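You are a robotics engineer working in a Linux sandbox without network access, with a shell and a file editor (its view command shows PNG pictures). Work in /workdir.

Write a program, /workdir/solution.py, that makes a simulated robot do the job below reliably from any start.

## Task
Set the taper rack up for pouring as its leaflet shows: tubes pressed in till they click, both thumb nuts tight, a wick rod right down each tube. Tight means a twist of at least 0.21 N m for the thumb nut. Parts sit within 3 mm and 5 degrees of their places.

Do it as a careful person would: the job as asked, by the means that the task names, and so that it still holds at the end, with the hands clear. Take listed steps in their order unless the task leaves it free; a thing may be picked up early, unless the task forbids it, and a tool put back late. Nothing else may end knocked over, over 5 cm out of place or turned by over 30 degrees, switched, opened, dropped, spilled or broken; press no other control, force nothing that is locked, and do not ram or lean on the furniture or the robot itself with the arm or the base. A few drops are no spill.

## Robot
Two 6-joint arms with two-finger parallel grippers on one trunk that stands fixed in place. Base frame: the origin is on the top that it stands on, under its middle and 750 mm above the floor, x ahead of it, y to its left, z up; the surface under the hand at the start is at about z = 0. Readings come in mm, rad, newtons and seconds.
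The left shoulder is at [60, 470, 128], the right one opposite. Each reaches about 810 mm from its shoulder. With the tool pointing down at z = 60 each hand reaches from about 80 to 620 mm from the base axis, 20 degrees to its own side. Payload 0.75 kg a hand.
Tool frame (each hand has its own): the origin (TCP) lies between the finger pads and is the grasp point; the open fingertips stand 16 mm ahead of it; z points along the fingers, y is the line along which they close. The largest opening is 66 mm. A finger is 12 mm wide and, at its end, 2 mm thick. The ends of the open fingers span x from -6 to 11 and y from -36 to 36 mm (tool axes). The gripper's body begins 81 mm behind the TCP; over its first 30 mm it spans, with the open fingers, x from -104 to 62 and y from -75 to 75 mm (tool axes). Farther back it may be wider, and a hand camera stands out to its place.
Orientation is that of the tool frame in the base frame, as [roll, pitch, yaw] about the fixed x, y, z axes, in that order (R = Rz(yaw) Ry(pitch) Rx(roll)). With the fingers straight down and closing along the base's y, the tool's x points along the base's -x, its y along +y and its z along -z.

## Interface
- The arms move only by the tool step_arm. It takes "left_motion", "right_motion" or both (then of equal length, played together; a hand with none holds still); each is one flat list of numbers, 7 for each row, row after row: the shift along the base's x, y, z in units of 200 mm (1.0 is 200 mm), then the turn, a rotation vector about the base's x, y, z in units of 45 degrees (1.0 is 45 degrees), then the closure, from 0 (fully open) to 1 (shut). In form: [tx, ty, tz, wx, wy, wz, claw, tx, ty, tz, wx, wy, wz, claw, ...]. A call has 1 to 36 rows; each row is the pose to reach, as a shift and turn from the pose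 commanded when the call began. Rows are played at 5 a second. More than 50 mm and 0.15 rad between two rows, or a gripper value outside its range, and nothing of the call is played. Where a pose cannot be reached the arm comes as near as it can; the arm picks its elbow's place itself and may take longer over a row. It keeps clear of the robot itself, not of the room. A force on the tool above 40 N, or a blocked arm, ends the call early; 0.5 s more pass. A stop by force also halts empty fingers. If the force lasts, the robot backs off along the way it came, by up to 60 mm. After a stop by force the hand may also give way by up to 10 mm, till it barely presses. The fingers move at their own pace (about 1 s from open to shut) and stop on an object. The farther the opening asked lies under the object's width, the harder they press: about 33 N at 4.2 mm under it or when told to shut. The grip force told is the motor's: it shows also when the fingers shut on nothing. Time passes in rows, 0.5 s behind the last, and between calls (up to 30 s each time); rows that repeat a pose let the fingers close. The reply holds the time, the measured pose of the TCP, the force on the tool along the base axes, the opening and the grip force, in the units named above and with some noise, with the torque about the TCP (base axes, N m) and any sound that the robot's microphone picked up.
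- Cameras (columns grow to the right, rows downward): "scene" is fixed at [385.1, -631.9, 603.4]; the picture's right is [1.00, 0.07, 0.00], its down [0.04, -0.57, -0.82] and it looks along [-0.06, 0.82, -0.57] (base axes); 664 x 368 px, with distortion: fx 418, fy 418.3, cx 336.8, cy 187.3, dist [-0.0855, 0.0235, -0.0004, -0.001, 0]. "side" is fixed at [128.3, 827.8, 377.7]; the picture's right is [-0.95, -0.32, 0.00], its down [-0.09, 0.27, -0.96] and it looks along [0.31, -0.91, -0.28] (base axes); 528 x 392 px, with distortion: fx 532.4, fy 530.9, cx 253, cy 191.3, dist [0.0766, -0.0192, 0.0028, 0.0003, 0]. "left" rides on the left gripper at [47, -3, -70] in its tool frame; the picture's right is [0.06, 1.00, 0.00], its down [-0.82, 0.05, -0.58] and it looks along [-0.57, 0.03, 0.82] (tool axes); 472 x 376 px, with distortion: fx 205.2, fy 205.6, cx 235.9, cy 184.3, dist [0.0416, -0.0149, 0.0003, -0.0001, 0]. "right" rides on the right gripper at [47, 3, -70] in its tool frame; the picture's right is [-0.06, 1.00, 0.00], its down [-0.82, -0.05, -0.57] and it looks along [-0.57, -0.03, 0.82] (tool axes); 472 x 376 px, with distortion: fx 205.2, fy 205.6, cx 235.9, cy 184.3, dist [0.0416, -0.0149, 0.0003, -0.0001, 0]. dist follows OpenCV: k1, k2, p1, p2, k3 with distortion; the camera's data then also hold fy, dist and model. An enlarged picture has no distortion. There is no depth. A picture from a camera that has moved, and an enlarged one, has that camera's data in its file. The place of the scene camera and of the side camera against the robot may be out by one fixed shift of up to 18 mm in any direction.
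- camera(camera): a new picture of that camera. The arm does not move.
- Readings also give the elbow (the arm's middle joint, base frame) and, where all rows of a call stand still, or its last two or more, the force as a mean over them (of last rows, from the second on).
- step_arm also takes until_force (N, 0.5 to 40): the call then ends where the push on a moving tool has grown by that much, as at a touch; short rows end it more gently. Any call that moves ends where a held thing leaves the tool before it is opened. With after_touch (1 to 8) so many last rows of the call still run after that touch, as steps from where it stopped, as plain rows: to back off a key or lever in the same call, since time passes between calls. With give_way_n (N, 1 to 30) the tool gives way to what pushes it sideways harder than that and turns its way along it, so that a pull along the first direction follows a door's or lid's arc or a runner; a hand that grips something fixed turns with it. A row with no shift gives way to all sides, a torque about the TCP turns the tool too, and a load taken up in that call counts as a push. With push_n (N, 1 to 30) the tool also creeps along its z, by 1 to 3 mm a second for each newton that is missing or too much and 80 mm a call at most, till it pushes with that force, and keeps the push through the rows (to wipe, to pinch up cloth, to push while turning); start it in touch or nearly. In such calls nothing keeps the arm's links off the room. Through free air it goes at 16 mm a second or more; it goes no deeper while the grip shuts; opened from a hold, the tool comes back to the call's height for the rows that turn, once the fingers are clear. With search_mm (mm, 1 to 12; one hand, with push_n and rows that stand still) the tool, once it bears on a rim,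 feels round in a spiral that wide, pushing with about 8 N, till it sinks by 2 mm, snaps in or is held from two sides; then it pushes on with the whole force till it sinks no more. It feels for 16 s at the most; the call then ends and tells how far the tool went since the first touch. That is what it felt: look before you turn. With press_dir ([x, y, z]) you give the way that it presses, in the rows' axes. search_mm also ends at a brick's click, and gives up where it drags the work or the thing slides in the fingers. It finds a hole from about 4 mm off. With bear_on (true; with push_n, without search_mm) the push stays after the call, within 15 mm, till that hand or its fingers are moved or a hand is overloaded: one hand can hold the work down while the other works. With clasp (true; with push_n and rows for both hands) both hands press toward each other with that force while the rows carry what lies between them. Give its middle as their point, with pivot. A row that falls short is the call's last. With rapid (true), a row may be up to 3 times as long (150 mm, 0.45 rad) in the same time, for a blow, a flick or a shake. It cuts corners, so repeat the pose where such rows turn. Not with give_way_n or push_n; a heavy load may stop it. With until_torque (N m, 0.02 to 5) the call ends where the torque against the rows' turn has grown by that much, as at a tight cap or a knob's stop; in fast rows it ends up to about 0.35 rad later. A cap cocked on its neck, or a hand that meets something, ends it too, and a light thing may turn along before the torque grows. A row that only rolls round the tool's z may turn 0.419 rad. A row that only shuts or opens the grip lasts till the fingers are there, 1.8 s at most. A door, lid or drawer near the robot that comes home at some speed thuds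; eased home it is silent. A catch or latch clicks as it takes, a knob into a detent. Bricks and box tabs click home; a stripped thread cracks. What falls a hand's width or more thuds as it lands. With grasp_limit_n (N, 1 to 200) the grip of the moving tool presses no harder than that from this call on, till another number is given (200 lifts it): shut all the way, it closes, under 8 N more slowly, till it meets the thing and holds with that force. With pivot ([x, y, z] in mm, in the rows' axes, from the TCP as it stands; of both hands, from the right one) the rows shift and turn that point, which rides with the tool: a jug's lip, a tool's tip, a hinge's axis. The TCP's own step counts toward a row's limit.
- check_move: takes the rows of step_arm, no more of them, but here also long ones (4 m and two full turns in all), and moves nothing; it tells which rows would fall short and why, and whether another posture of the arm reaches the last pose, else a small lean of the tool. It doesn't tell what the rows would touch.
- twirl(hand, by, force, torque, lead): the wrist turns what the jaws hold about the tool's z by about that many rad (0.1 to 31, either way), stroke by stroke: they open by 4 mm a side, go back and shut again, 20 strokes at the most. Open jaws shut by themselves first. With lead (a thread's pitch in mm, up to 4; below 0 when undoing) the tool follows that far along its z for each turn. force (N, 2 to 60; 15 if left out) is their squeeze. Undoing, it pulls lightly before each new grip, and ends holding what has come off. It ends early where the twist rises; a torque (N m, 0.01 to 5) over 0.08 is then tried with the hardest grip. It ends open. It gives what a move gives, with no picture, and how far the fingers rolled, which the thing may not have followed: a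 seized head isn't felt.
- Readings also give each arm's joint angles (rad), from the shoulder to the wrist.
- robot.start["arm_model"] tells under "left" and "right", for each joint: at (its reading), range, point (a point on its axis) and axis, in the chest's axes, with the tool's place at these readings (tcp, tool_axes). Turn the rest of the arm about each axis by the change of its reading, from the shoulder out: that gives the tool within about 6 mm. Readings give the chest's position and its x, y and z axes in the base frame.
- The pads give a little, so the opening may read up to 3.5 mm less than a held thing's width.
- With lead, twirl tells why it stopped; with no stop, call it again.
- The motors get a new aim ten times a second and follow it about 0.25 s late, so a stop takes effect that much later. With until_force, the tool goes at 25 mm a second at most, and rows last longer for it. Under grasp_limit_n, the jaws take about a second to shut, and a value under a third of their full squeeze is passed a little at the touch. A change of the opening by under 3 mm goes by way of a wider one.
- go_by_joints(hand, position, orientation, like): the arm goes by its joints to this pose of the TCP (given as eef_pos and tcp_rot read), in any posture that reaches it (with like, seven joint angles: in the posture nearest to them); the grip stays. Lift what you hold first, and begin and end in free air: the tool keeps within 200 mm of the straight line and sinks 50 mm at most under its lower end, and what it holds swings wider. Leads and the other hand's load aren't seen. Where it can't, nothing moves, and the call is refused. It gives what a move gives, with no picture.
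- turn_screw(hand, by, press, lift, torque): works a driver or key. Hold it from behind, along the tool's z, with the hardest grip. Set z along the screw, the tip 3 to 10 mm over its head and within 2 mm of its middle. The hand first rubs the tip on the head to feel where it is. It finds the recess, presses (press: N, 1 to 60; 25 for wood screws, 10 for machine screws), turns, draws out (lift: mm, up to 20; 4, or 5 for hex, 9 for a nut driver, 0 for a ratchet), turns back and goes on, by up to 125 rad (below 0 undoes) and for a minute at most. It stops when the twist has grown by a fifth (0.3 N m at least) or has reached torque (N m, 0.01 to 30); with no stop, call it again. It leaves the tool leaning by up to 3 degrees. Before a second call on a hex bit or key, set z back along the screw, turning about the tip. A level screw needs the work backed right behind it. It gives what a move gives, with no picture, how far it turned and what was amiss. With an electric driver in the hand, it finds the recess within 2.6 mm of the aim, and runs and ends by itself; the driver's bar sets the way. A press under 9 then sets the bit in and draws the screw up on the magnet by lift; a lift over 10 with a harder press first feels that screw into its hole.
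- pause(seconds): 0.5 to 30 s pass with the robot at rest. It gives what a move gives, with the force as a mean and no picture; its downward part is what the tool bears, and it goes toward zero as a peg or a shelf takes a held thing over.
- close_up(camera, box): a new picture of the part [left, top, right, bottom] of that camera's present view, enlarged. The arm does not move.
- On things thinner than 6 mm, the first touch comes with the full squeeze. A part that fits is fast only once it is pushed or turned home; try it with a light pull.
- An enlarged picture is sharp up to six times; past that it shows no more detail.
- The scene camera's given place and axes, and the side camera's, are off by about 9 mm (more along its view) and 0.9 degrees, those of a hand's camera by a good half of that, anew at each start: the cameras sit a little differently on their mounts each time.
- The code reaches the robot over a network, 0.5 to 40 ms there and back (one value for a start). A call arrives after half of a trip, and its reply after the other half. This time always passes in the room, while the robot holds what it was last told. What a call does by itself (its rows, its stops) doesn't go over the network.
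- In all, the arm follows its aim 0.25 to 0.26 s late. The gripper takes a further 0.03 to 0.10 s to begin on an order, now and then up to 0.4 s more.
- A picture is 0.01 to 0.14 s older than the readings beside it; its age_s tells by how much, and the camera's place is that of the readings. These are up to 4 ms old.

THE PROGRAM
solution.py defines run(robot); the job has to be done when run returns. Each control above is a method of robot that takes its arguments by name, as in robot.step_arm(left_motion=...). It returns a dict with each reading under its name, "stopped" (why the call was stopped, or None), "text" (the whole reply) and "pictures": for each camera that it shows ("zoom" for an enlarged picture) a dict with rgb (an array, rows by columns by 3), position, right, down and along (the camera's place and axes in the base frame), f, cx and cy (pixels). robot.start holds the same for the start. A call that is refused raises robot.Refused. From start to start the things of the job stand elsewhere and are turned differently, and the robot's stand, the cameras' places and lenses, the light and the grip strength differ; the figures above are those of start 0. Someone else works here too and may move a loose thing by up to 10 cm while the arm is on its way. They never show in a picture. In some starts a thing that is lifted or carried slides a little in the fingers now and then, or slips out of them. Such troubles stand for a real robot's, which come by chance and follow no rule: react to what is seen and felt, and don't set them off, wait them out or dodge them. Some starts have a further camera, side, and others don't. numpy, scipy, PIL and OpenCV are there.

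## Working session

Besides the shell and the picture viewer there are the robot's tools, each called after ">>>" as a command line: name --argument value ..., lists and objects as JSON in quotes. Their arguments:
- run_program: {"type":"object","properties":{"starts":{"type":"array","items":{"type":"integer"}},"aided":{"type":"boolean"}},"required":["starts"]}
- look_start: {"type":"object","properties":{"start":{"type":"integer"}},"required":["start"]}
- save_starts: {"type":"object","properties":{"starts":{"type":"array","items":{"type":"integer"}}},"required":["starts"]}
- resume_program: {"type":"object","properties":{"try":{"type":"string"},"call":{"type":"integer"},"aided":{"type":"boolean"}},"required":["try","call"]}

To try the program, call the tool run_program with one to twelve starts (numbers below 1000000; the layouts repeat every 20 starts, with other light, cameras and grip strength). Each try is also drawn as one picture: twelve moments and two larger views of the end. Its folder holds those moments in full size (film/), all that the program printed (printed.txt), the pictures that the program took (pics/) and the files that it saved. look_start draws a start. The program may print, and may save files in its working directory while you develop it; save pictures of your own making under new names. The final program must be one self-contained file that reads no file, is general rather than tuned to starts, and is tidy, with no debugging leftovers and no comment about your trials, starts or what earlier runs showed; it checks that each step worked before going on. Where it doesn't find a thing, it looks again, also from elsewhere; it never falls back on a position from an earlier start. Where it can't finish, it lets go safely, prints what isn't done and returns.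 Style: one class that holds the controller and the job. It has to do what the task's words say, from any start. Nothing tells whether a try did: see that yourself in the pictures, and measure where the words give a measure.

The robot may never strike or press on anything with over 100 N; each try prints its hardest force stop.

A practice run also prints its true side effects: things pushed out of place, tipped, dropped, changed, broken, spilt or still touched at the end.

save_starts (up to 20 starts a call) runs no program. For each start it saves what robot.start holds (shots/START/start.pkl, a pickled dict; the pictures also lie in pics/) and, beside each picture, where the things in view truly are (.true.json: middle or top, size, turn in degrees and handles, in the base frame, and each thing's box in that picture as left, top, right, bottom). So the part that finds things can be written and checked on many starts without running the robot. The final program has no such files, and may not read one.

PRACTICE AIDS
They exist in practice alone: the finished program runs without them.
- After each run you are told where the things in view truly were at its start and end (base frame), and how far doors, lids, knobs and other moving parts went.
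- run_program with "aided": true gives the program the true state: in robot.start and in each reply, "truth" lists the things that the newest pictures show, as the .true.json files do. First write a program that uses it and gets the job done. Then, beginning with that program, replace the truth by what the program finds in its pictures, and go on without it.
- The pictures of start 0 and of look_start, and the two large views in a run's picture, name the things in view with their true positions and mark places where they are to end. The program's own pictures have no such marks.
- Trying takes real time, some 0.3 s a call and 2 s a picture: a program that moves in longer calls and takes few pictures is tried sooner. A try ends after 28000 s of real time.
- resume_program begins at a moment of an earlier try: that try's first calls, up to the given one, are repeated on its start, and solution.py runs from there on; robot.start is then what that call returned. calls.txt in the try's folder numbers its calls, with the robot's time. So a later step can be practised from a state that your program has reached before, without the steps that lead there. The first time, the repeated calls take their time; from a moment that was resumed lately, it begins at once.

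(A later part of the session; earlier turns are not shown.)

View /workdir/pics/scenes0.png

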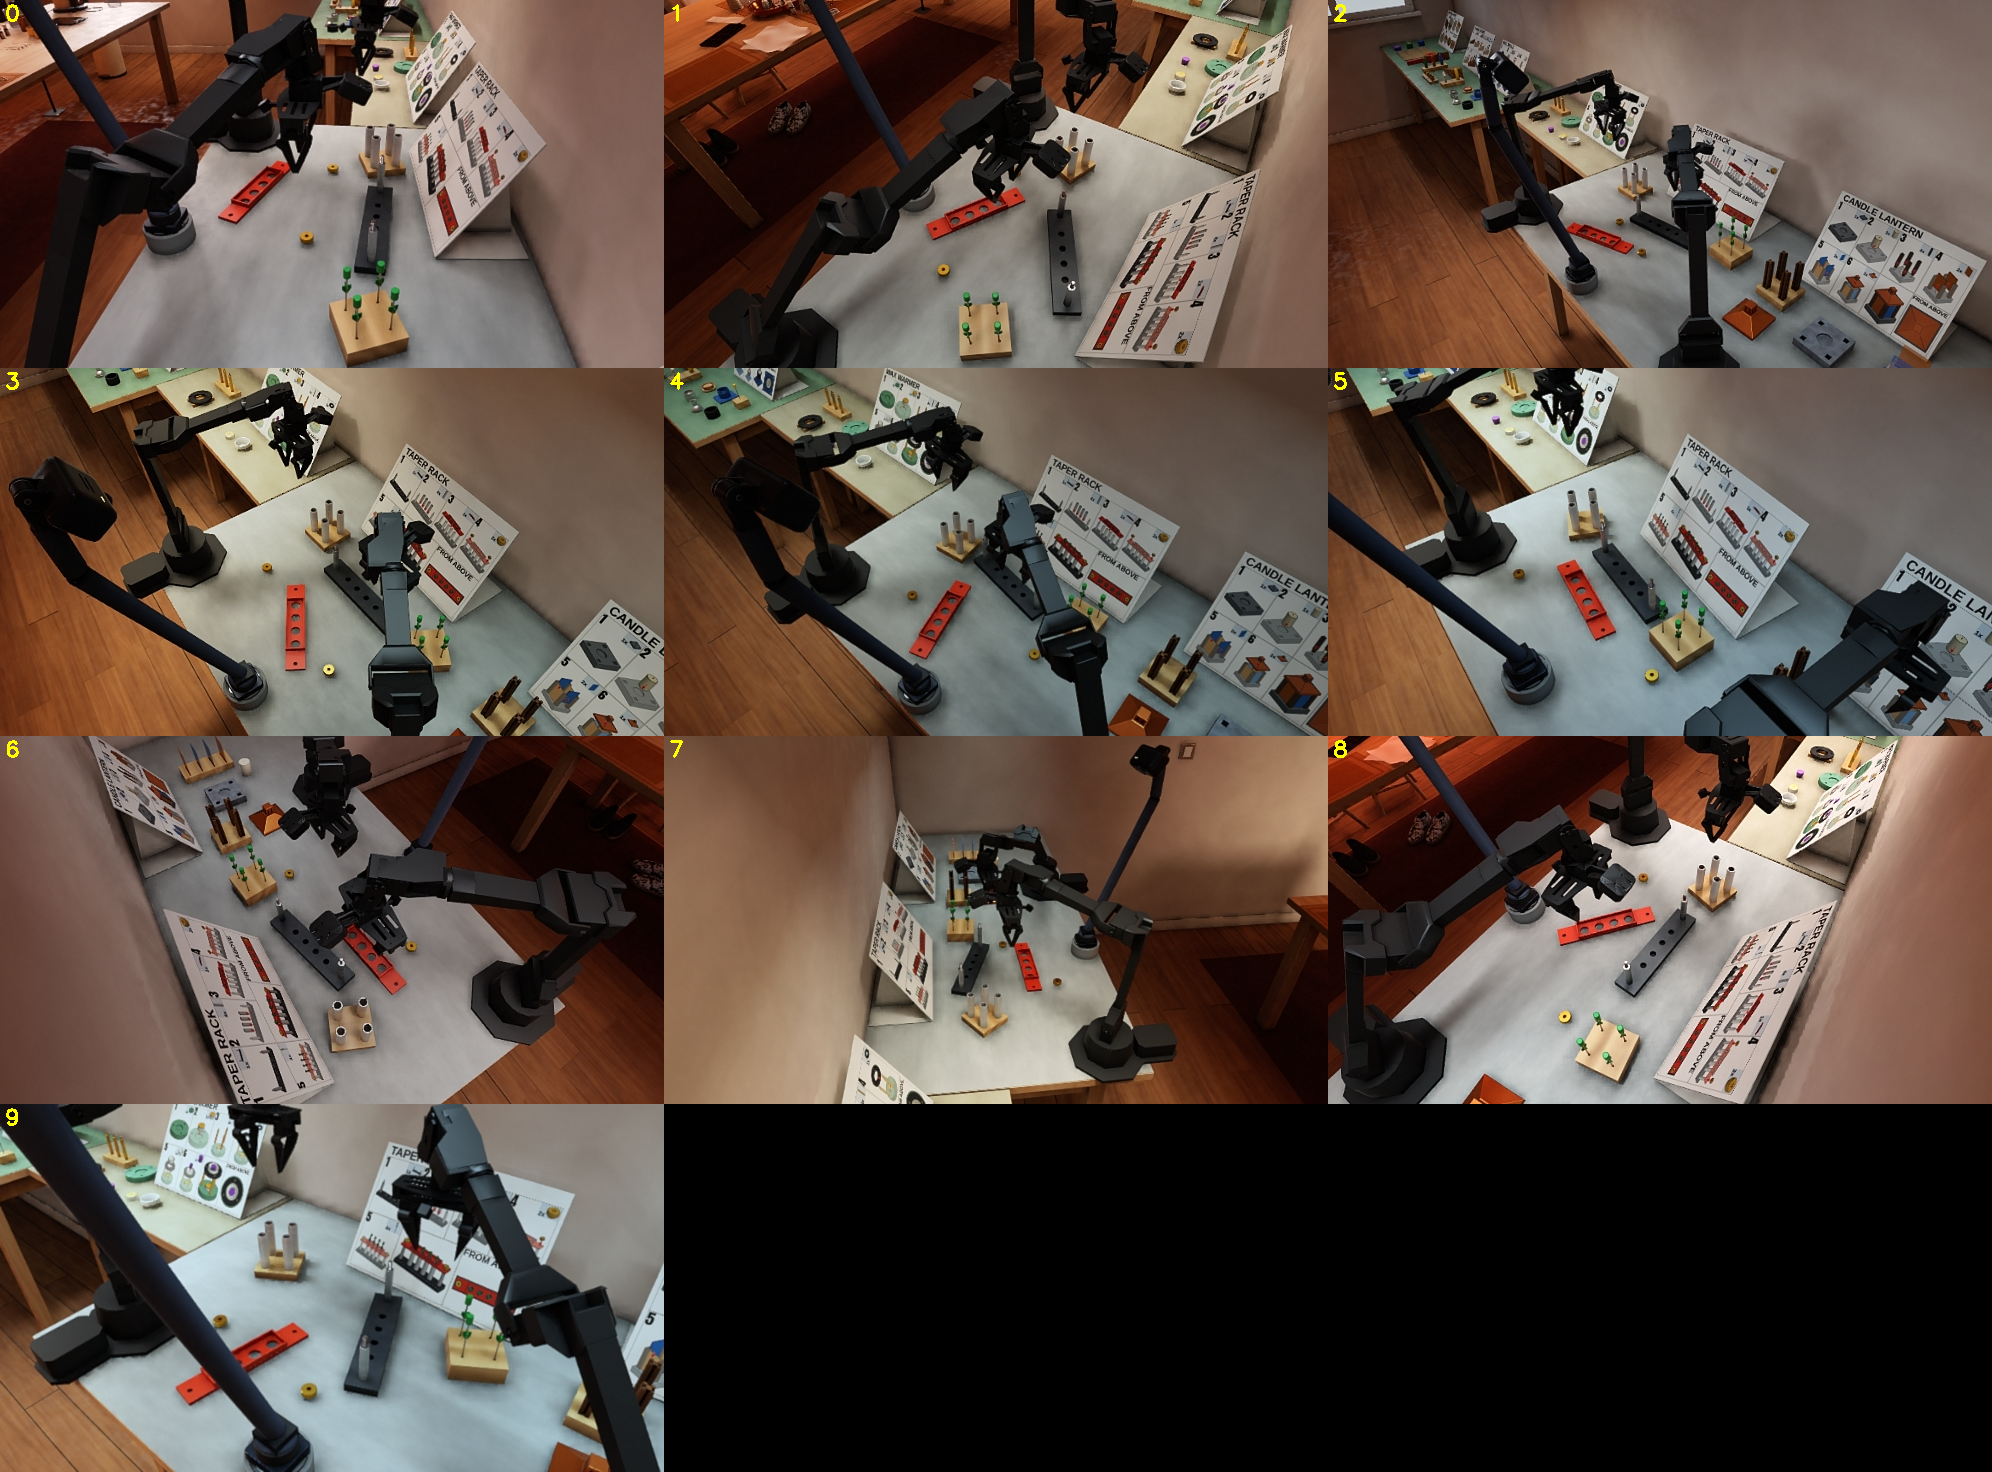

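View /workdir/pics/scenes1.png

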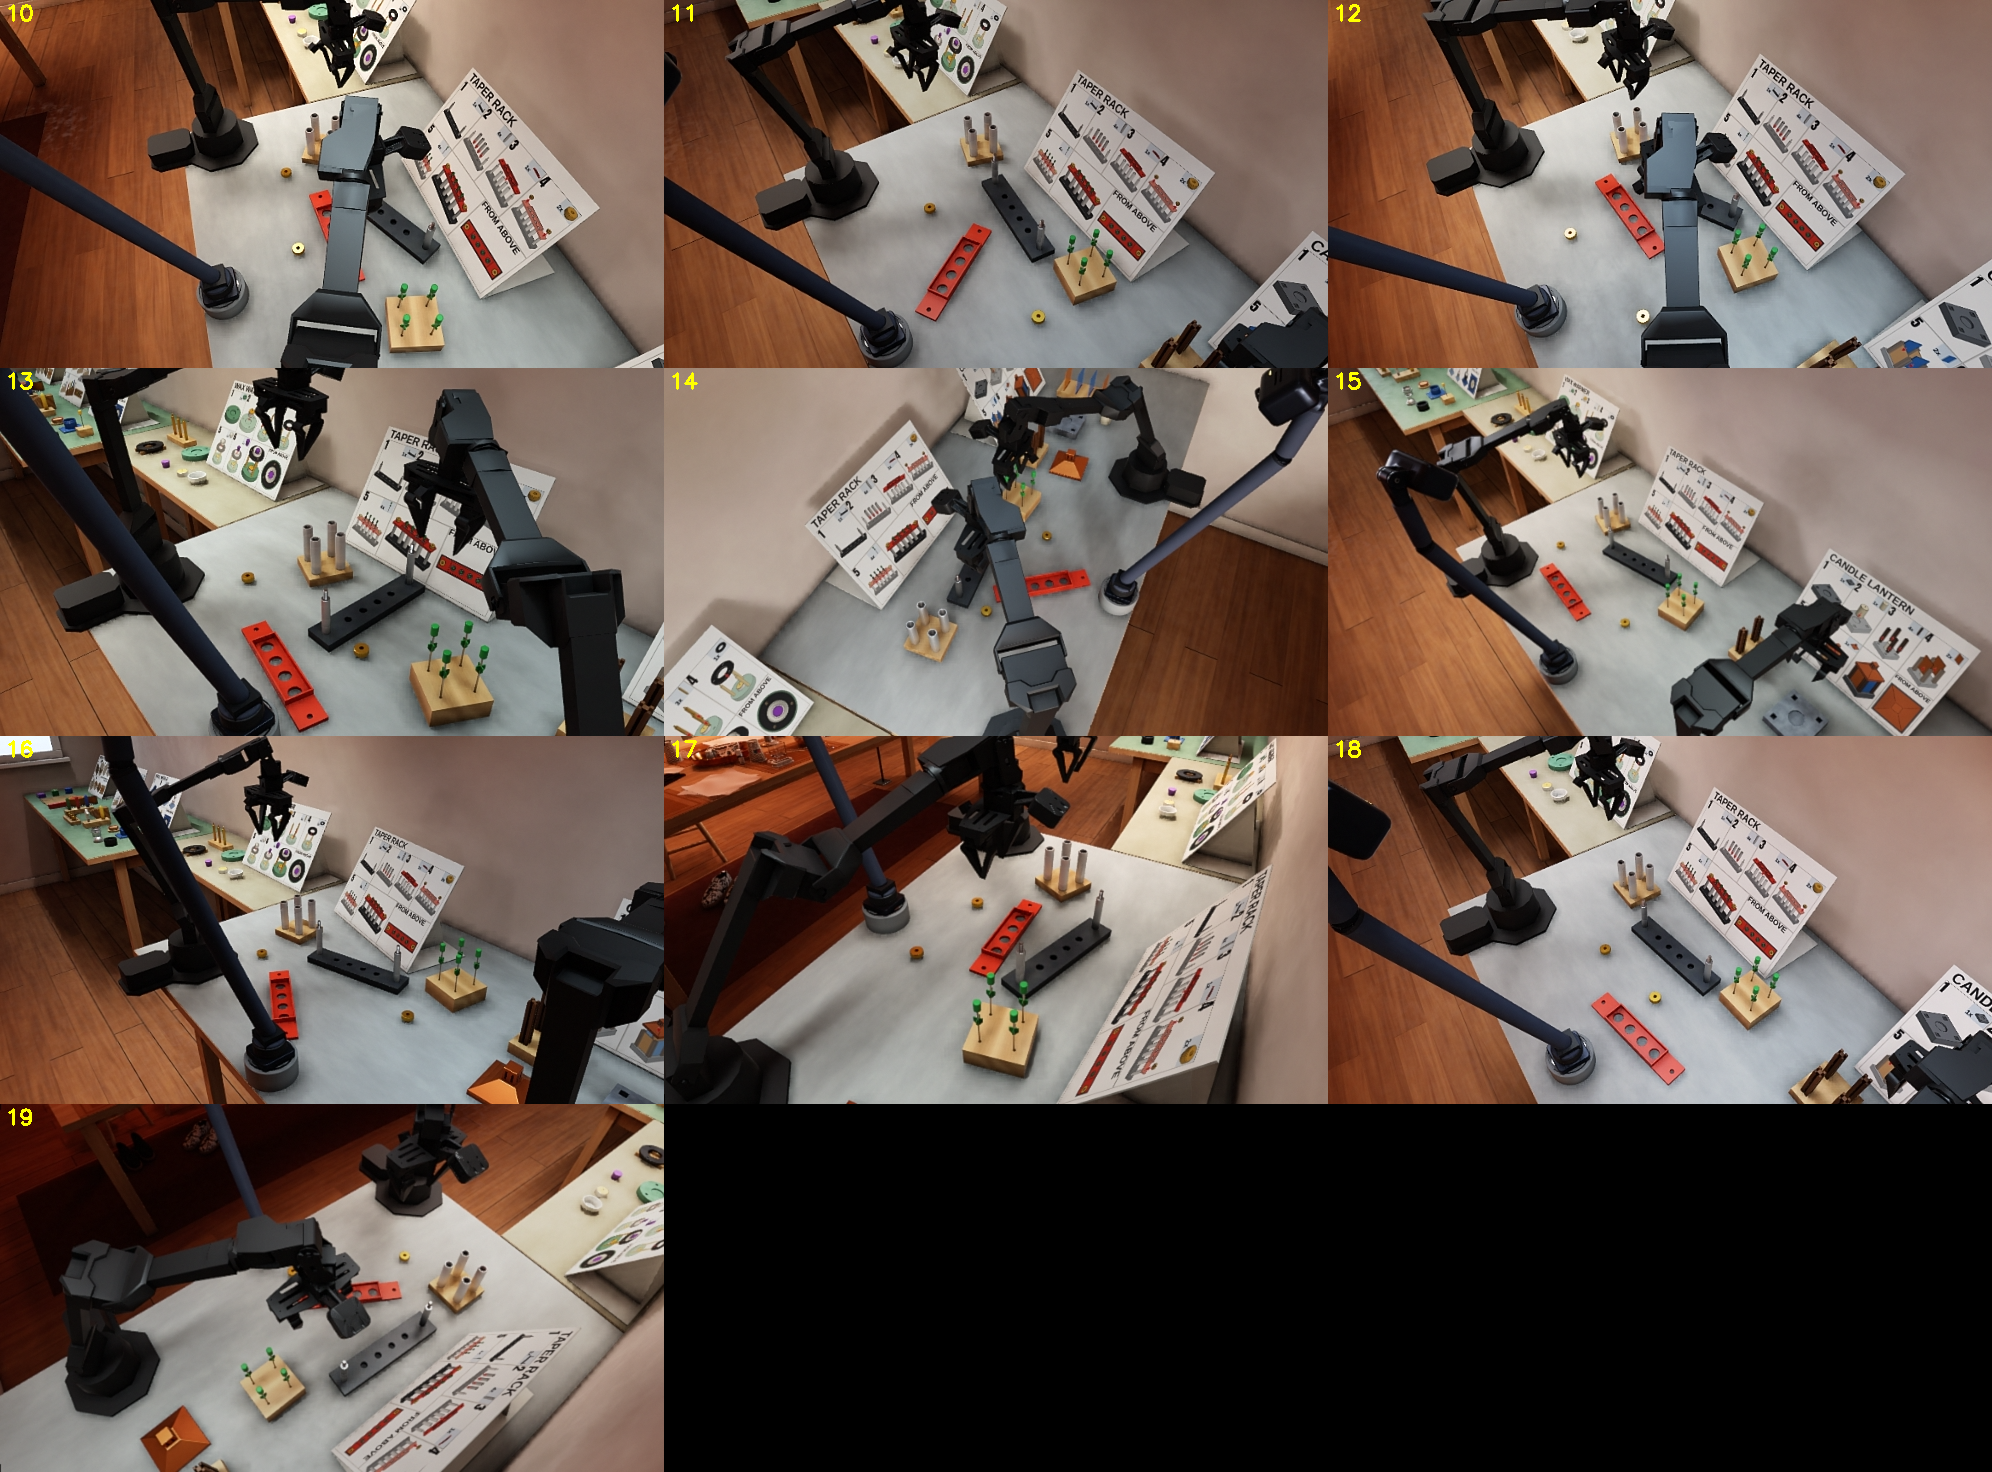

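```bash
cd /workdir; cat > solution.py <<'E'
import numpy as np, cv2, json
def proj(p,X):
    d=np.array(X,float)-p['position']
    return np.array([p['cx']+p['f']*d@p['right']/(d@p['along']),p['cy']+p['f']*d@p['down']/(d@p['along'])])
def run(robot):
    st=robot.start
    print(st.keys())
    print(st['truth'])
    r=robot.close_up(camera='scene',box=[350,60,560,290])
    print(r['text']); print({k:(v.shape if k=='rgb' else v) for k,v in r['pictures']['zoom'].items()})
    for box in ([360,80,470,190],[440,120,550,230],[350,140,460,250],[400,190,510,290]):
        r=robot.close_up(camera='scene',box=box)
        print({k:(v.shape if k=='rgb' else v) for k,v in r['pictures']['zoom'].items()})
    for cam in ('scene','side'):
        p=st['pictures'][cam]
        seen=set()
        for t in st['truth'] if isinstance(st['truth'],list) else st['truth']['things']:
            if t['name'] in ('rack base','pouring trough','thumb nut','wick rod','mould tube') and t['name'] not in seen:
                seen.add(t['name'])
                c=proj(p,t['centre']); d=(np.array(t['centre'])-p['position'])@p['along']
                h=max(max(t['size'])*0.6*p['f']/d,30)
                H,W=p['rgb'].shape[:2]
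                box=[int(max(0,c[0]-h)),int(max(0,c[1]-h)),int(min(W,c[0]+h)),int(min(H,c[1]+h))]
                try:
                    r=robot.close_up(camera=cam,box=box)
                    print(cam,t['name'],box,r['pictures']['zoom']['rgb'].shape,r['clock'])
                except Exception as e: print(e)
E
```

```text
(no output)
```

>>> run_program --starts '[11]' --aided true

```text
start 11: the program ran to its end; ended at 1 s after 15 calls; force stops 0; side effects: none; picture: runs/002_start11/film.png
truly, at the start (base frame, mm): rack base middle [400.0, 134.0, 59.0], turned -96.0 degrees; wick rod middle [446.0, -127.0, 71.0], turned 78.0 degrees; wick rod middle [458.0, -72.0, 71.0], turned 78.0 degrees; wick rod middle [405.0, -60.0, 71.0], turned 78.0 degrees; wick rod middle [392.0, -114.0, 71.0], turned 78.0 degrees; pouring trough middle [203.0, 83.0, 10.0], turned -149.0 degrees; mould tube middle [471.0, 350.0, 59.0], turned 73.0 degrees; mould tube middle [487.0, 403.0, 59.0], turned 73.0 degrees; mould tube middle [434.0, 420.0, 59.0], turned 73.0 degrees; mould tube middle [417.0, 366.0, 59.0], turned 73.0 degrees; thumb nut middle [233.0, 269.0, 8.0], turned 177.0 degrees; thumb nut middle [286.0, -117.0, 8.0], turned -29.0 degrees; lantern post middle [410.0, -390.0, 69.0], turned -90.0 degrees; lantern post middle [470.0, -390.0, 69.0], turned -90.0 degrees; lantern post middle [410.0, -330.0, 69.0], turned -90.0 degrees; lantern post middle [470.0, -330.0, 69.0], turned -90.0 degrees
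truly, at the end (base frame, mm): rack base middle [400.0, 134.0, 59.0], turned -96.0 degrees; wick rod middle [446.0, -127.0, 71.0], turned 78.0 degrees; wick rod middle [458.0, -72.0, 71.0], turned 78.0 degrees; wick rod middle [405.0, -60.0, 71.0], turned 78.0 degrees; wick rod middle [392.0, -114.0, 71.0], turned 78.0 degrees; pouring trough middle [203.0, 83.0, 10.0], turned -149.0 degrees; mould tube middle [471.0, 350.0, 59.0], turned 73.0 degrees; mould tube middle [487.0, 403.0, 59.0], turned 73.0 degrees; mould tube middle [434.0, 420.0, 59.0], turned 73.0 degrees; mould tube middle [417.0, 366.0, 59.0], turned 73.0 degrees; thumb nut middle [233.0, 269.0, 8.0], turned 177.0 degrees; thumb nut middle [286.0, -117.0, 8.0], turned -29.0 degrees; lantern post middle [410.0, -390.0, 69.0], turned -90.0 degrees; lantern post middle [470.0, -390.0, 69.0], turned -90.0 degrees; lantern post middle [410.0, -330.0, 69.0], turned -90.0 degrees; lantern post middle [470.0, -330.0, 69.0], turned -90.0 degrees
be', 'centre': [434.0, 420.0, 59.0], 'size': [22.0, 21.0, 96.0], 'yaw': 73.0, 'tilt': 0, 'foot_top_z': [11.0, 107.0]}, {'name': 'mould tube', 'centre': [417.0, 366.0, 59.0], 'size': [22.0, 21.0, 96.0], 'yaw': 73.0, 'tilt': 0, 'foot_top_z': [11.0, 107.0]}, {'name': 'thumb nut', 'centre': [233.0, 269.0, 8.0], 'size': [28.0, 28.0, 16.0], 'yaw': 177.0, 'tilt': 0, 'foot_top_z': [0.0, 16.0]}, {'name': 'thumb nut', 'centre': [286.0, -117.0, 8.0], 'size': [28.0, 28.0, 16.0], 'yaw': -29.0, 'tilt': 0, 'foot_top_z': [0.0, 16.0]}, {'name': 'lantern post', 'centre': [410.0, -390.0, 69.0], 'size': [18.0, 18.0, 119.0], 'yaw': -90.0, 'tilt': 0, 'foot_top_z': [9.0, 128.0]}, {'name': 'lantern post', 'centre': [470.0, -390.0, 69.0], 'size': [18.0, 18.0, 119.0], 'yaw': -90.0, 'tilt': 0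, 'foot_top_z': [9.0, 128.0]}, {'name': 'lantern post', 'centre': [410.0, -330.0, 69.0], 'size': [18.0, 18.0, 119.0], 'yaw': -90.0, 'tilt': 0, 'foot_top_z': [9.0, 128.0]}, {'name': 'lantern post', 'centre': [470.0, -330.0, 69.0], 'size': [18.0, 18.0, 119.0], 'yaw': -90.0, 'tilt': 0, 'foot_top_z': [9.0, 128.0]}]
1.57 times; it has an f, cx and cy of its own
{'position': array([ -36.7, -464.9,  907.4]), 'right': array([ 0.8402, -0.5422,  0.    ]), 'down': array([-0.3961, -0.6138, -0.6829]), 'along': array([ 0.3703,  0.5738, -0.7306]), 'f': 727.1, 'cx': 141.4, 'cy': 204.9, 'age_s': 0.026, 'rgb': (370, 664, 3)}
{'position': array([ -36.7, -464.9,  907.4]), 'right': array([ 0.8402, -0.5422,  0.    ]), 'down': array([-0.3961, -0.6138, -0.6829]), 'along': array([ 0.3703,  0.5738, -0.7306]), 'f': 1541.1, 'cx': 68.7, 'cy': 361.1, 'age_s': 0.032, 'rgb': (370, 664, 3)}
{'position': array([ -36.7, -464.9,  907.4]), 'right': array([ 0.8402, -0.5422,  0.    ]), 'down': array([-0.3961, -0.6138, -0.6829]), 'along': array([ 0.3703,  0.5738, -0.7306]), 'f': 1529.3, 'cx': -199.1, 'cy': 226.4, 'age_s': 0.039, 'rgb': (370, 664, 3)}
{'position': array([ -36.7, -464.9,  907.4]), 'right': array([ 0.8402, -0.5422,  0.    ]), 'down': array([-0.3961, -0.6138, -0.6829]), 'along': array([ 0.3703,  0.5738, -0.7306]), 'f': 1548.3, 'cx': 102.1, 'cy': 159.0, 'age_s': 0.035, 'rgb': (370, 664, 3)}
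{'position': array([ -36.7, -464.9,  907.4]), 'right': array([ 0.8402, -0.5422,  0.    ]), 'down': array([-0.3961, -0.6138, -0.6829]), 'along': array([ 0.3703,  0.5738, -0.7306]), 'f': 1686.7, 'cx': -104.6, 'cy': -10.1, 'age_s': 0.032, 'rgb': (370, 664, 3)}
'clock'
'clock'
'clock'
'clock'
'clock'
'clock'
'clock'
'clock'
'clock'
'clock'
```

```bash
cd /workdir; ls -R runs/002_start11; cat runs/002_start11/calls.txt; cat > mont.py <<'E'
import sys,cv2,numpy as np,os
def mont(files,out,cols=3,w=664,h=None,label=True):
    ims=[]
    for f in files:
        im=cv2.imread(f) if isinstance(f,str) else f
        hh=h or int(round(im.shape[0]*w/im.shape[1]))
        if not ims: H=hh
        s=min(w/im.shape[1],H/im.shape[0])
        r=cv2.resize(im,None,fx=s,fy=s,interpolation=cv2.INTER_AREA if s<1 else cv2.INTER_CUBIC)
        c=np.zeros((H,w,3),np.uint8); c[:r.shape[0],:r.shape[1]]=r[:H,:w]
        if label and isinstance(f,str): cv2.putText(c,os.path.basename(f)[:-4],(3,14),0,0.45,(0,255,255),1)
        ims.append(c)
    while len(ims)%cols: ims.append(np.zeros_like(ims[0]))
    cv2.imwrite(out,np.vstack([np.hstack(ims[i:i+cols]) for i in range(0,len(ims),cols)]))
if __name__=='__main__':
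    mont(sys.argv[4:],sys.argv[1],int(sys.argv[2]),int(sys.argv[3]))
E
python3 mont.py pics/m.png 3 664 runs/002_start11/pics/*zoom*.png
```

```text
runs/002_start11:
calls.txt
film
film.png
pics
printed.txt
solution.py

runs/002_start11/film:
00_0s.png
01_0s.png
02_0s.png
03_0s.png
04_0s.png
05_0s.png
06_1s.png
07_1s.png
08_1s.png
09_1s.png
10_1s.png
11_1s.png

runs/002_start11/pics:
000_left.json
000_left.png
000_right.json
000_right.png
000_scene.json
000_scene.png
000_side.json
000_side.png
001_zoom.json
001_zoom.png
002_zoom.json
002_zoom.png
003_zoom.json
003_zoom.png
004_zoom.json
004_zoom.png
005_zoom.json
005_zoom.png
006_zoom.json
006_zoom.png
007_zoom.json
007_zoom.png
008_zoom.json
008_zoom.png
009_zoom.json
009_zoom.png
010_zoom.json
010_zoom.png
011_zoom.json
011_zoom.png
012_zoom.json
012_zoom.png
013_zoom.json
013_zoom.png
014_zoom.json
014_zoom.png
015_zoom.json
015_zoom.png
1 0.1 s close_up
2 0.1 s close_up
3 0.1 s close_up
4 0.2 s close_up
5 0.2 s close_up
6 0.2 s close_up
7 0.3 s close_up
8 0.3 s close_up
9 0.3 s close_up
10 0.4 s close_up
11 0.4 s close_up
12 0.4 s close_up
13 0.4 s close_up
14 0.5 s close_up
15 0.5 s close_up
```

View /workdir/pics/m.png

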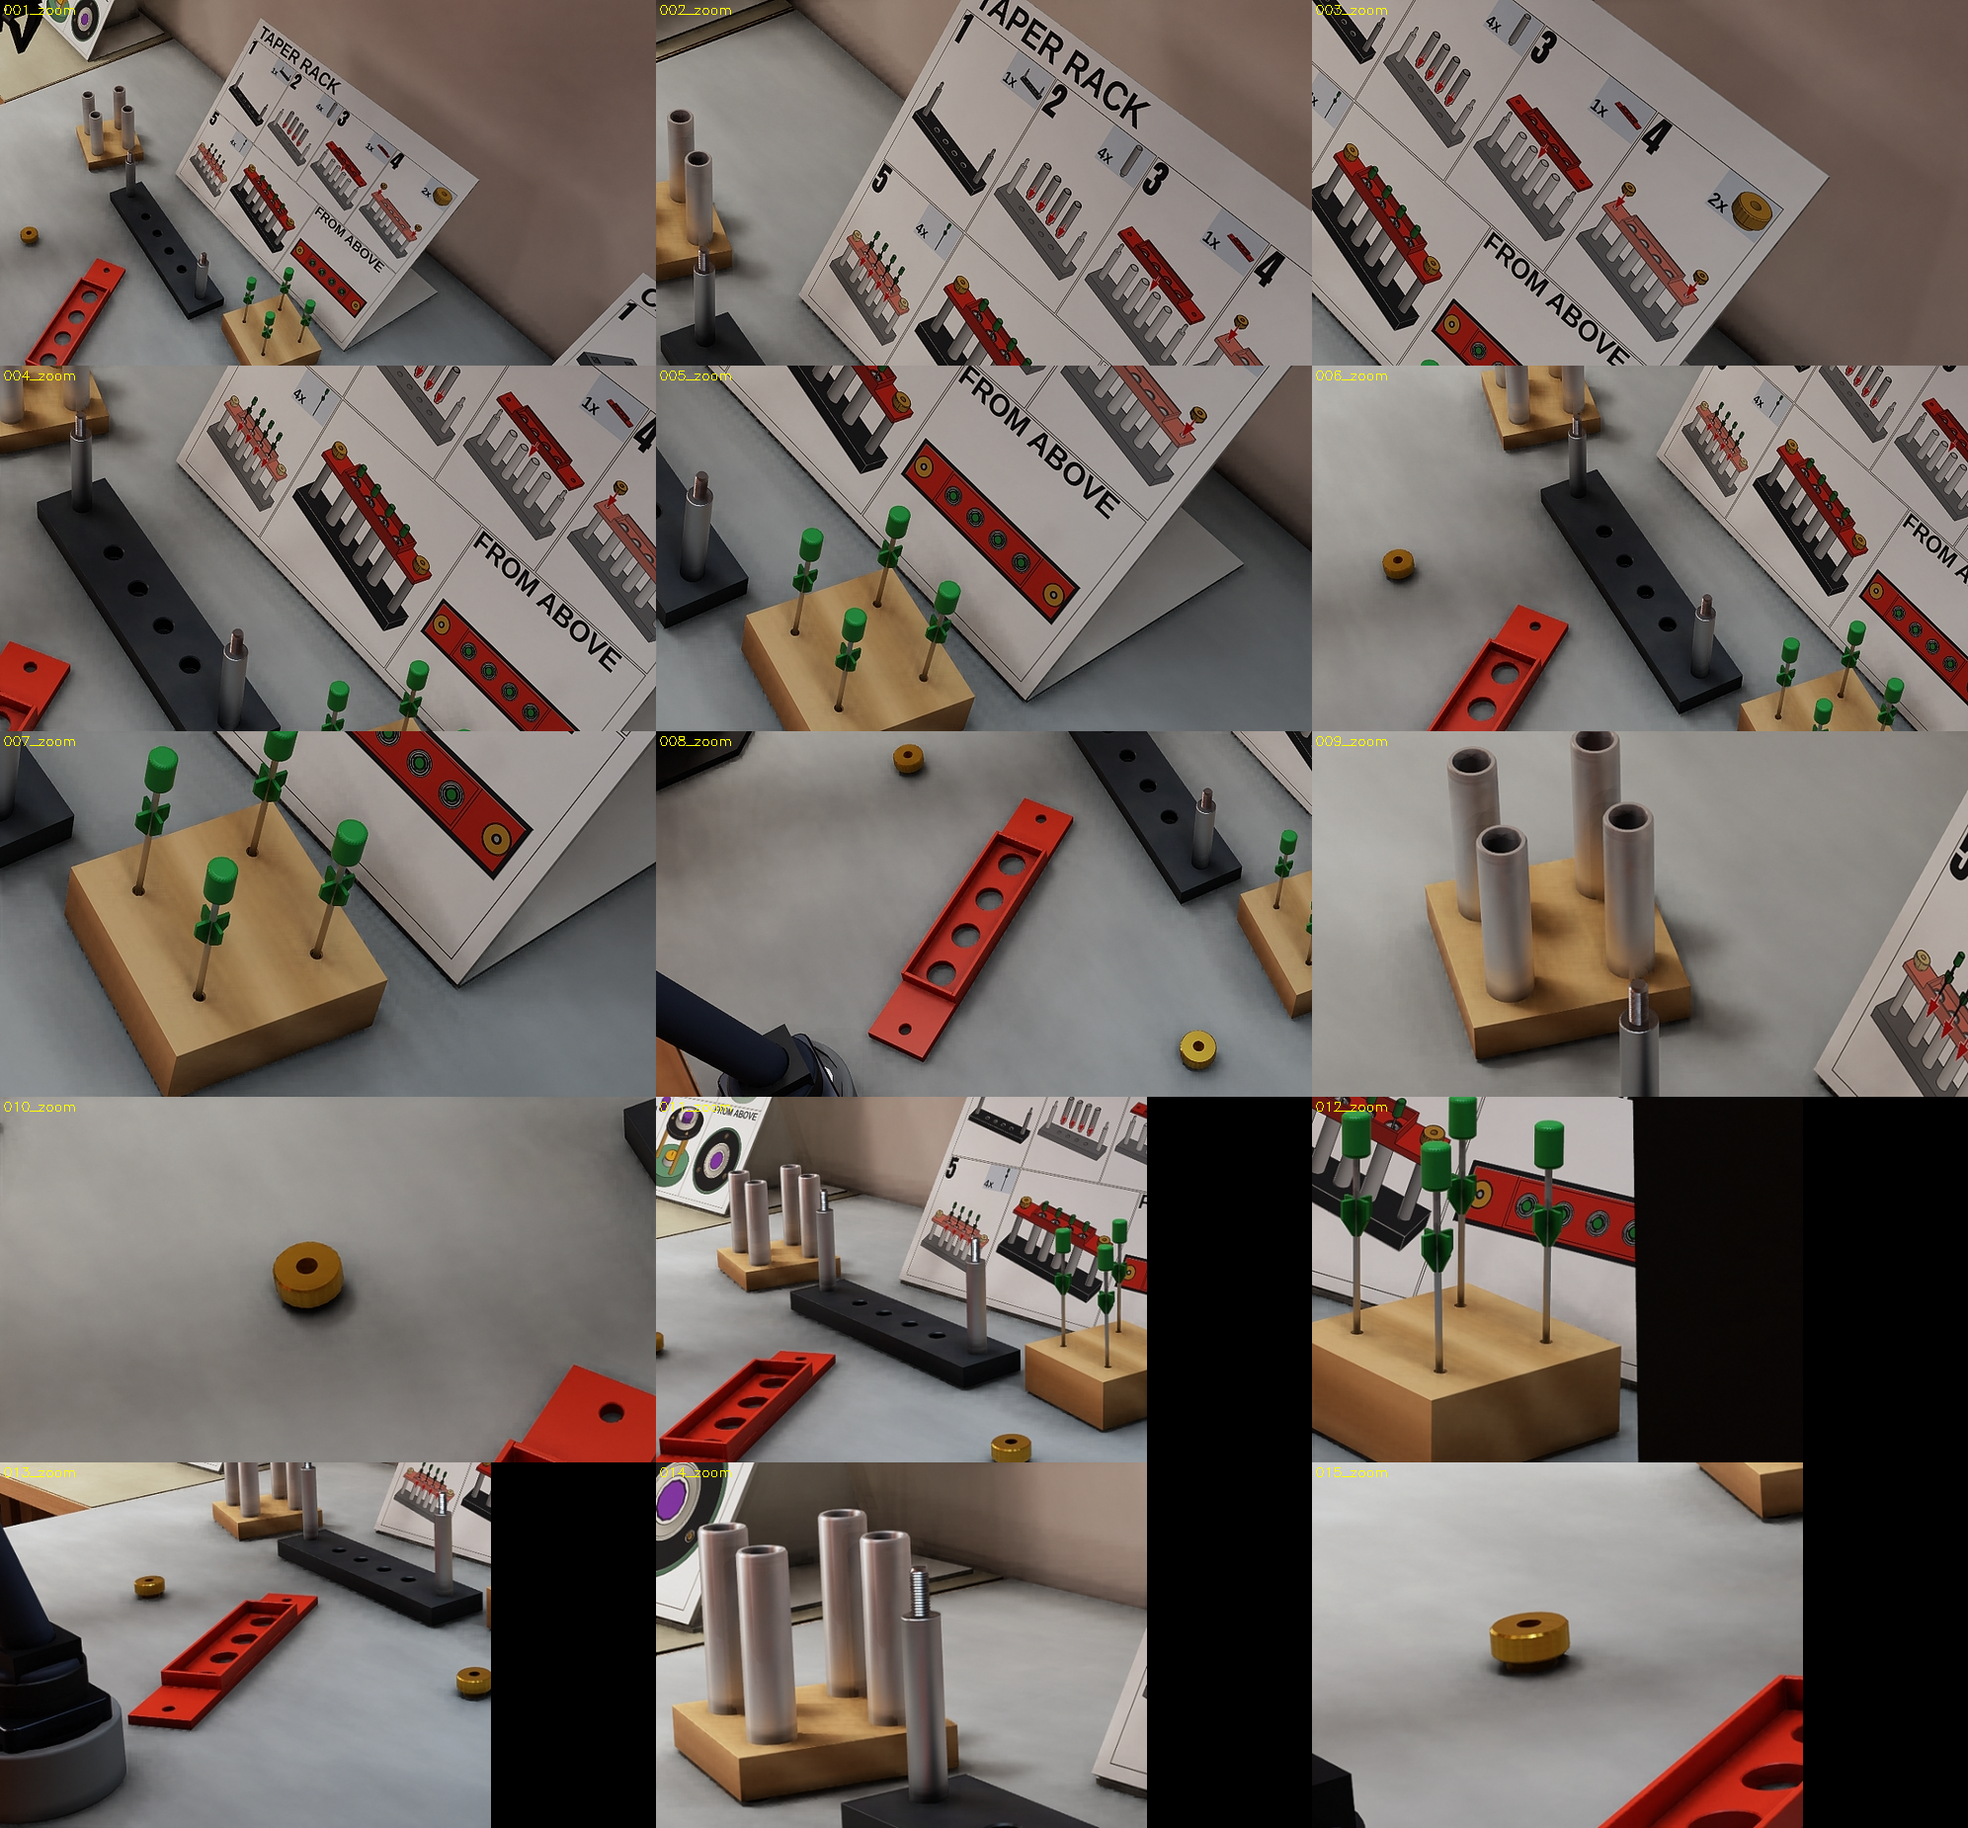

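```bash
cd /workdir; cat > kin.py <<'E'
import numpy as np
from scipy.spatial.transform import Rotation as Rot
def rv(v): return Rot.from_rotvec(v).as_matrix()
def vr(R): return Rot.from_matrix(R).as_rotvec()
def tool(psi,tilt=0.0):
    psi,tilt=np.radians([psi,tilt])
    z=np.array([np.sin(tilt)*np.cos(psi),np.sin(tilt)*np.sin(psi),-np.cos(tilt)])
    y=np.array([-np.sin(psi),np.cos(psi),0])
    return np.column_stack([np.cross(y,z),y,z])
IDX=[0,1,3,4,5,6]
class Kin:
    def __init__(s,st,h):
        m=st['arm_model'][h]
        C=np.array(st['chest axes']).T; c=np.array(st['chest position'])
        s.at=np.array(m['at'])[IDX]; s.rng=np.array(m['range'])[IDX]
        s.pt=np.array(m['point'])[IDX]@C.T+c; s.ax=np.array(m['axis'])[IDX]@C.T
        s.ax/=np.linalg.norm(s.ax,axis=1)[:,None]
        s.p0=C@np.array(m['tcp'])+c; s.R0=Rot.from_matrix(C@np.array(m['tool_axes']).T).as_matrix()
    def fk(s,q,jac=False):
        R=np.eye(3); t=np.zeros(3); A=[];P=[]
        for j in range(6):
            A.append(R@s.ax[j]);P.append(R@s.pt[j]+t)
            r=rv(s.ax[j]*(q[j]-s.at[j]))
            t=t+R@(s.pt[j]-r@s.pt[j]); R=R@r
        p=R@s.p0+t; R=R@s.R0
        if jac:
            A=np.array(A);P=np.array(P)
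            return p,R,np.vstack([np.cross(A,p-P).T,A.T])
        return p,R
    def ik(s,p,R,q):
        q=np.array(q,float)
        for i in range(80):
            pp,RR,J=s.fk(q,True)
            e=np.r_[p-pp,200*vr(R@RR.T)]
            if np.abs(e).max()<1e-3: break
            J=J*np.r_[1,1,1,200,200,200][:,None]
            d=np.linalg.solve(J.T@J+25*np.eye(6),J.T@e)
            d*=min(1,0.3/np.abs(d).max())
            q=np.clip(q+d,s.rng[:,0],s.rng[:,1])
        return q,np.abs(e).max()
E
cat > reach.py <<'E'
import pickle,json,glob,numpy as np
from kin import *
for s in range(20):
    st=pickle.load(open(f'shots/{s}/start.pkl','rb'))
    th={}
    for f in glob.glob(f'shots/{s}/pics/*.true.json'):
        for t in json.load(open(f))['things']:
            th[(t['name'],tuple(t['centre']))]=t
    th=list(th.values())
    L=np.array([60,470.]);R=np.array([60,-470.])
    rk=[t for t in th if t['name']=='rack base'][0]
    c=np.array(rk['centre'][:2]);u=np.array([np.cos(np.radians(rk['yaw'])),np.sin(np.radians(rk['yaw']))])
    if u[1]<0:u=-u
    d=lambda p:'%3d/%3d'%(np.linalg.norm(p-L),np.linalg.norm(p-R))
    print(s,'rack',[d(c+u*k) for k in (110,57,0,-57,-110)],'tr',[d(np.array(t['centre'][:2])) for t in th if 'trough' in t['name']],'nuts',[d(np.array(t['centre'][:2])) for t in th if 'nut' in t['name']],'rods',d(np.mean([t['centre'][:2] for t in th if 'wick' in t['name']],0)),'tubes',d(np.mean([t['centre'][:2] for t in th if 'mould' in t['name']],0)))
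st=pickle.load(open(f'shots/0/start.pkl','rb'))
k=Kin(st,'left'); print(k.fk(k.at), st['left_eef_pos'])
for q in (np.zeros(6),[0,0,np.pi/2,0,np.pi/2,0]): print(np.round(k.fk(np.array(q))[0],1),np.round(k.fk(np.array(q))[1],3))
E
python3 reach.py
```

```text
0 rack ['478/748', '508/701', '545/650', '585/601', '625/557'] tr ['293/664'] nuts ['315/800', '506/536'] rods 759/444 tubes 411/878
1 rack ['450/674', '502/648', '558/623', '615/603', '667/589'] tr ['439/525'] nuts ['620/365'] rods 736/407 tubes 278/828
2 rack ['415/686', '462/644', '514/602', '567/561', '617/526'] tr ['324/638'] nuts ['348/689', '499/497'] rods 768/476 tubes 399/884
3 rack ['443/719', '481/673', '526/625', '572/579', '617/537'] tr ['403/574'] nuts ['239/787', '557/418'] rods 736/458 tubes 420/868
4 rack ['452/744', '481/694', '516/641', '555/589', '593/541'] tr ['359/616'] nuts ['253/724', '631/402'] rods 725/479 tubes 383/836
5 rack ['362/739', '398/688', '440/634', '486/581', '530/532'] tr ['364/623'] nuts ['180/768', '628/359'] rods 631/433 tubes 303/877
6 rack ['436/737', '479/696', '528/655', '577/616', '625/582'] tr ['385/676'] nuts ['284/697', '702/416'] rods 766/488 tubes 409/869
7 rack ['497/748', '516/696', '542/641', '573/586', '604/535'] tr ['438/557'] nuts ['313/640', '581/470'] rods 733/496 tubes 369/847
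8 rack ['432/738', '466/690', '506/639', '549/589', '591/543'] tr ['427/569'] nuts ['255/751', '695/375'] rods 756/465 tubes 379/873
9 rack ['522/663', '506/620', '495/576', '490/534', '491/497'] tr ['270/680'] nuts ['179/802', '414/538'] rods 679/469 tubes 346/903
10 rack ['423/697', '474/664', '528/632', '584/603', '635/580'] tr ['451/579'] nuts ['234/773', '429/540'] rods 717/400 tubes 300/846
11 rack ['418/795', '444/745', '478/693', '515/641', '553/593'] tr ['412/571'] nuts ['265/758', '629/419'] rods 671/524 tubes 401/940
12 rack ['418/718', '469/690', '525/664', '581/642', '633/625'] tr ['402/636'] nuts ['330/619', '596/376'] rods 708/508 tubes 354/855
13 rack ['550/682', '513/653', '477/625', '445/601', '421/583'] tr ['394/553'] nuts ['206/830', '492/523'] rods 659/392 tubes 377/796
14 rack ['429/721', '470/676', '516/629', '564/584', '610/544'] tr ['440/538'] nuts ['364/700', '607/407'] rods 729/422 tubes 359/850
15 rack ['366/815', '406/774', '451/731', '499/690', '546/655'] tr ['248/714'] nuts ['192/911', '489/508'] rods 621/521 tubes 399/961
16 rack ['333/780', '377/737', '427/693', '478/651', '527/615'] tr ['308/645'] nuts ['174/869', '583/485'] rods 672/569 tubes 309/947
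17 rack ['474/739', '495/687', '522/631', '554/576', '587/525'] tr ['441/589'] nuts ['339/619', '537/413'] rods 719/443 tubes 286/819
18 rack ['364/740', '407/694', '455/646', '505/600', '553/558'] tr ['500/455'] nuts ['287/705', '470/530'] rods 668/507 tubes 341/891
19 rack ['468/726', '503/679', '544/630', '587/583', '630/540'] tr ['422/586'] nuts ['261/771', '455/487'] rods 716/384 tubes 371/850
(array([384.76552, 336.35404, 271.3    ]), array([[-9.99930115e-01,  7.38903152e-04, -1.17991060e-02],
       [ 6.61041362e-04,  9.99977991e-01,  6.60149371e-03],
       [ 1.18037242e-02,  6.59323266e-03, -9.99908597e-01]])) [385.0, 336.3, 271.4]
[119.2 470.1 927.7] [[ 1.     0.    -0.001]
 [-0.     1.     0.   ]
 [ 0.001 -0.     1.   ]]
[419.2 470.2 228.2] [[-1.    -0.001  0.001]
 [-0.001  1.    -0.   ]
 [-0.001 -0.    -1.   ]]
```

```bash
cd /workdir; cat > base0.py <<'E'
import pickle,time,os
class Ctl:
    def __init__(s,robot):
        s.robot=robot; s.last=robot.start; s.log=[]; s.t0=time.time()
        s.kin={h:Kin(robot.start,h) for h in('left','right')}
        s.cmd={h:s.pose(h) for h in s.kin}; s.claw={'left':0.,'right':0.}
        s.rec('start',{},robot.start)
    def rec(s,name,kw,r):
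        d={k:v for k,v in r.items() if k!='pictures'}
        d['pictures']={c:{k:v for k,v in p.items() if k!='rgb'} for c,p in r.get('pictures',{}).items()}
        s.log.append(dict(name=name,kw=kw,r=d,cmd=dict(s.cmd),wall=time.time()-s.t0))
    def call(s,name,**kw):
        r=getattr(s.robot,name)(**kw)
        if 'left_eef_pos' in r: s.last=r
        s.rec(name,kw,r)
        return r
    def save(s): pickle.dump(s.log,open('log.pkl','wb'))
    def pose(s,h): return np.array(s.last[h+'_eef_pos']),Rot.from_euler('xyz',s.last[h+'_tcp_rot']).as_matrix()
    def q(s,h): return np.array(s.last[h+'_joint angles'])[IDX]
    def rel(s,h,d,w=(0,0,0),claw=None,n=None,hold=0,**kw):
        d=np.array(d,float);w=np.array(w,float)
        if claw is not None: s.claw[h]=claw
        n=n or max(1,int(np.ceil(max(np.linalg.norm(d)/30,np.linalg.norm(w)/0.12))))
        rows=[]
        for i in list(range(1,n+1))+[n]*hold: rows+=list(d*i/n/200)+list(w*i/n/(np.pi/4))+[s.claw[h]]
        s.cmd[h]=(s.cmd[h][0]+d,rv(w)@s.cmd[h][1])
        return s.call('step_arm',**{h+'_motion':[float(x) for x in rows]},**kw)
    def go(s,h,p,R,**kw):
        return s.rel(h,np.array(p)-s.cmd[h][0],vr(R@s.cmd[h][1].T),**kw)
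    def pic(s,h): return s.call('camera',camera=h)['pictures'][h]
    def zoom(s,h,box): return s.call('close_up',camera=h,box=[int(b) for b in box])['pictures']['zoom']
E
cat kin.py base0.py > solution.py; cat >> solution.py <<'E'
def run(robot):
    c=Ctl(robot)
    try:
        r=c.go('right',[300,-380,260],tool(20,0)); print(r['text']); print(r.keys(), r['pictures'].keys())
        r=c.go('left',[340,170,200],tool(-45,15)); print(r['text'])
        for ax in range(3):
            for sg in (1,-1,-1,1):
                for i in range(5):
                    d=np.zeros(3);d[ax]=2*sg
                    c.rel('left',d)
        for ax in range(3):
            for sg in (1,-1,-1,1):
                for i in range(3):
                    d=np.zeros(3);d[ax]=0.02*sg
                    c.rel('left',[0,0,0],d)
        r=c.call('pause',seconds=2); print(r['text'])
        print(time.time()-c.t0)
        for p,R in (([340,170,170],tool(-45,0)),([360,120,170],tool(-50,10)),([400,170,170],tool(-90,0)),([300,100,170],tool(0,0)),([330,120,160],tool(-40,25)),([410,320,170],tool(-20,0)),([170,230,120],tool(-110,0)),([310,290,70],tool(-20,0))):
            c.go('left',[p[0],p[1],max(p[2],c.cmd['left'][0][2])],R)
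            c.go('left',p,R,hold=1)
            r=c.call('camera',camera='left'); print(r.keys(),r['text'])
            c.zoom('left',[118,0,354,188])
        c.rel('left',[0,0,100],claw=1,hold=4)
        c.pic('left'); c.zoom('left',[177,100,295,194])
        print(time.time()-c.t0)
    finally: c.save()
E
```

```text
(no output)
```

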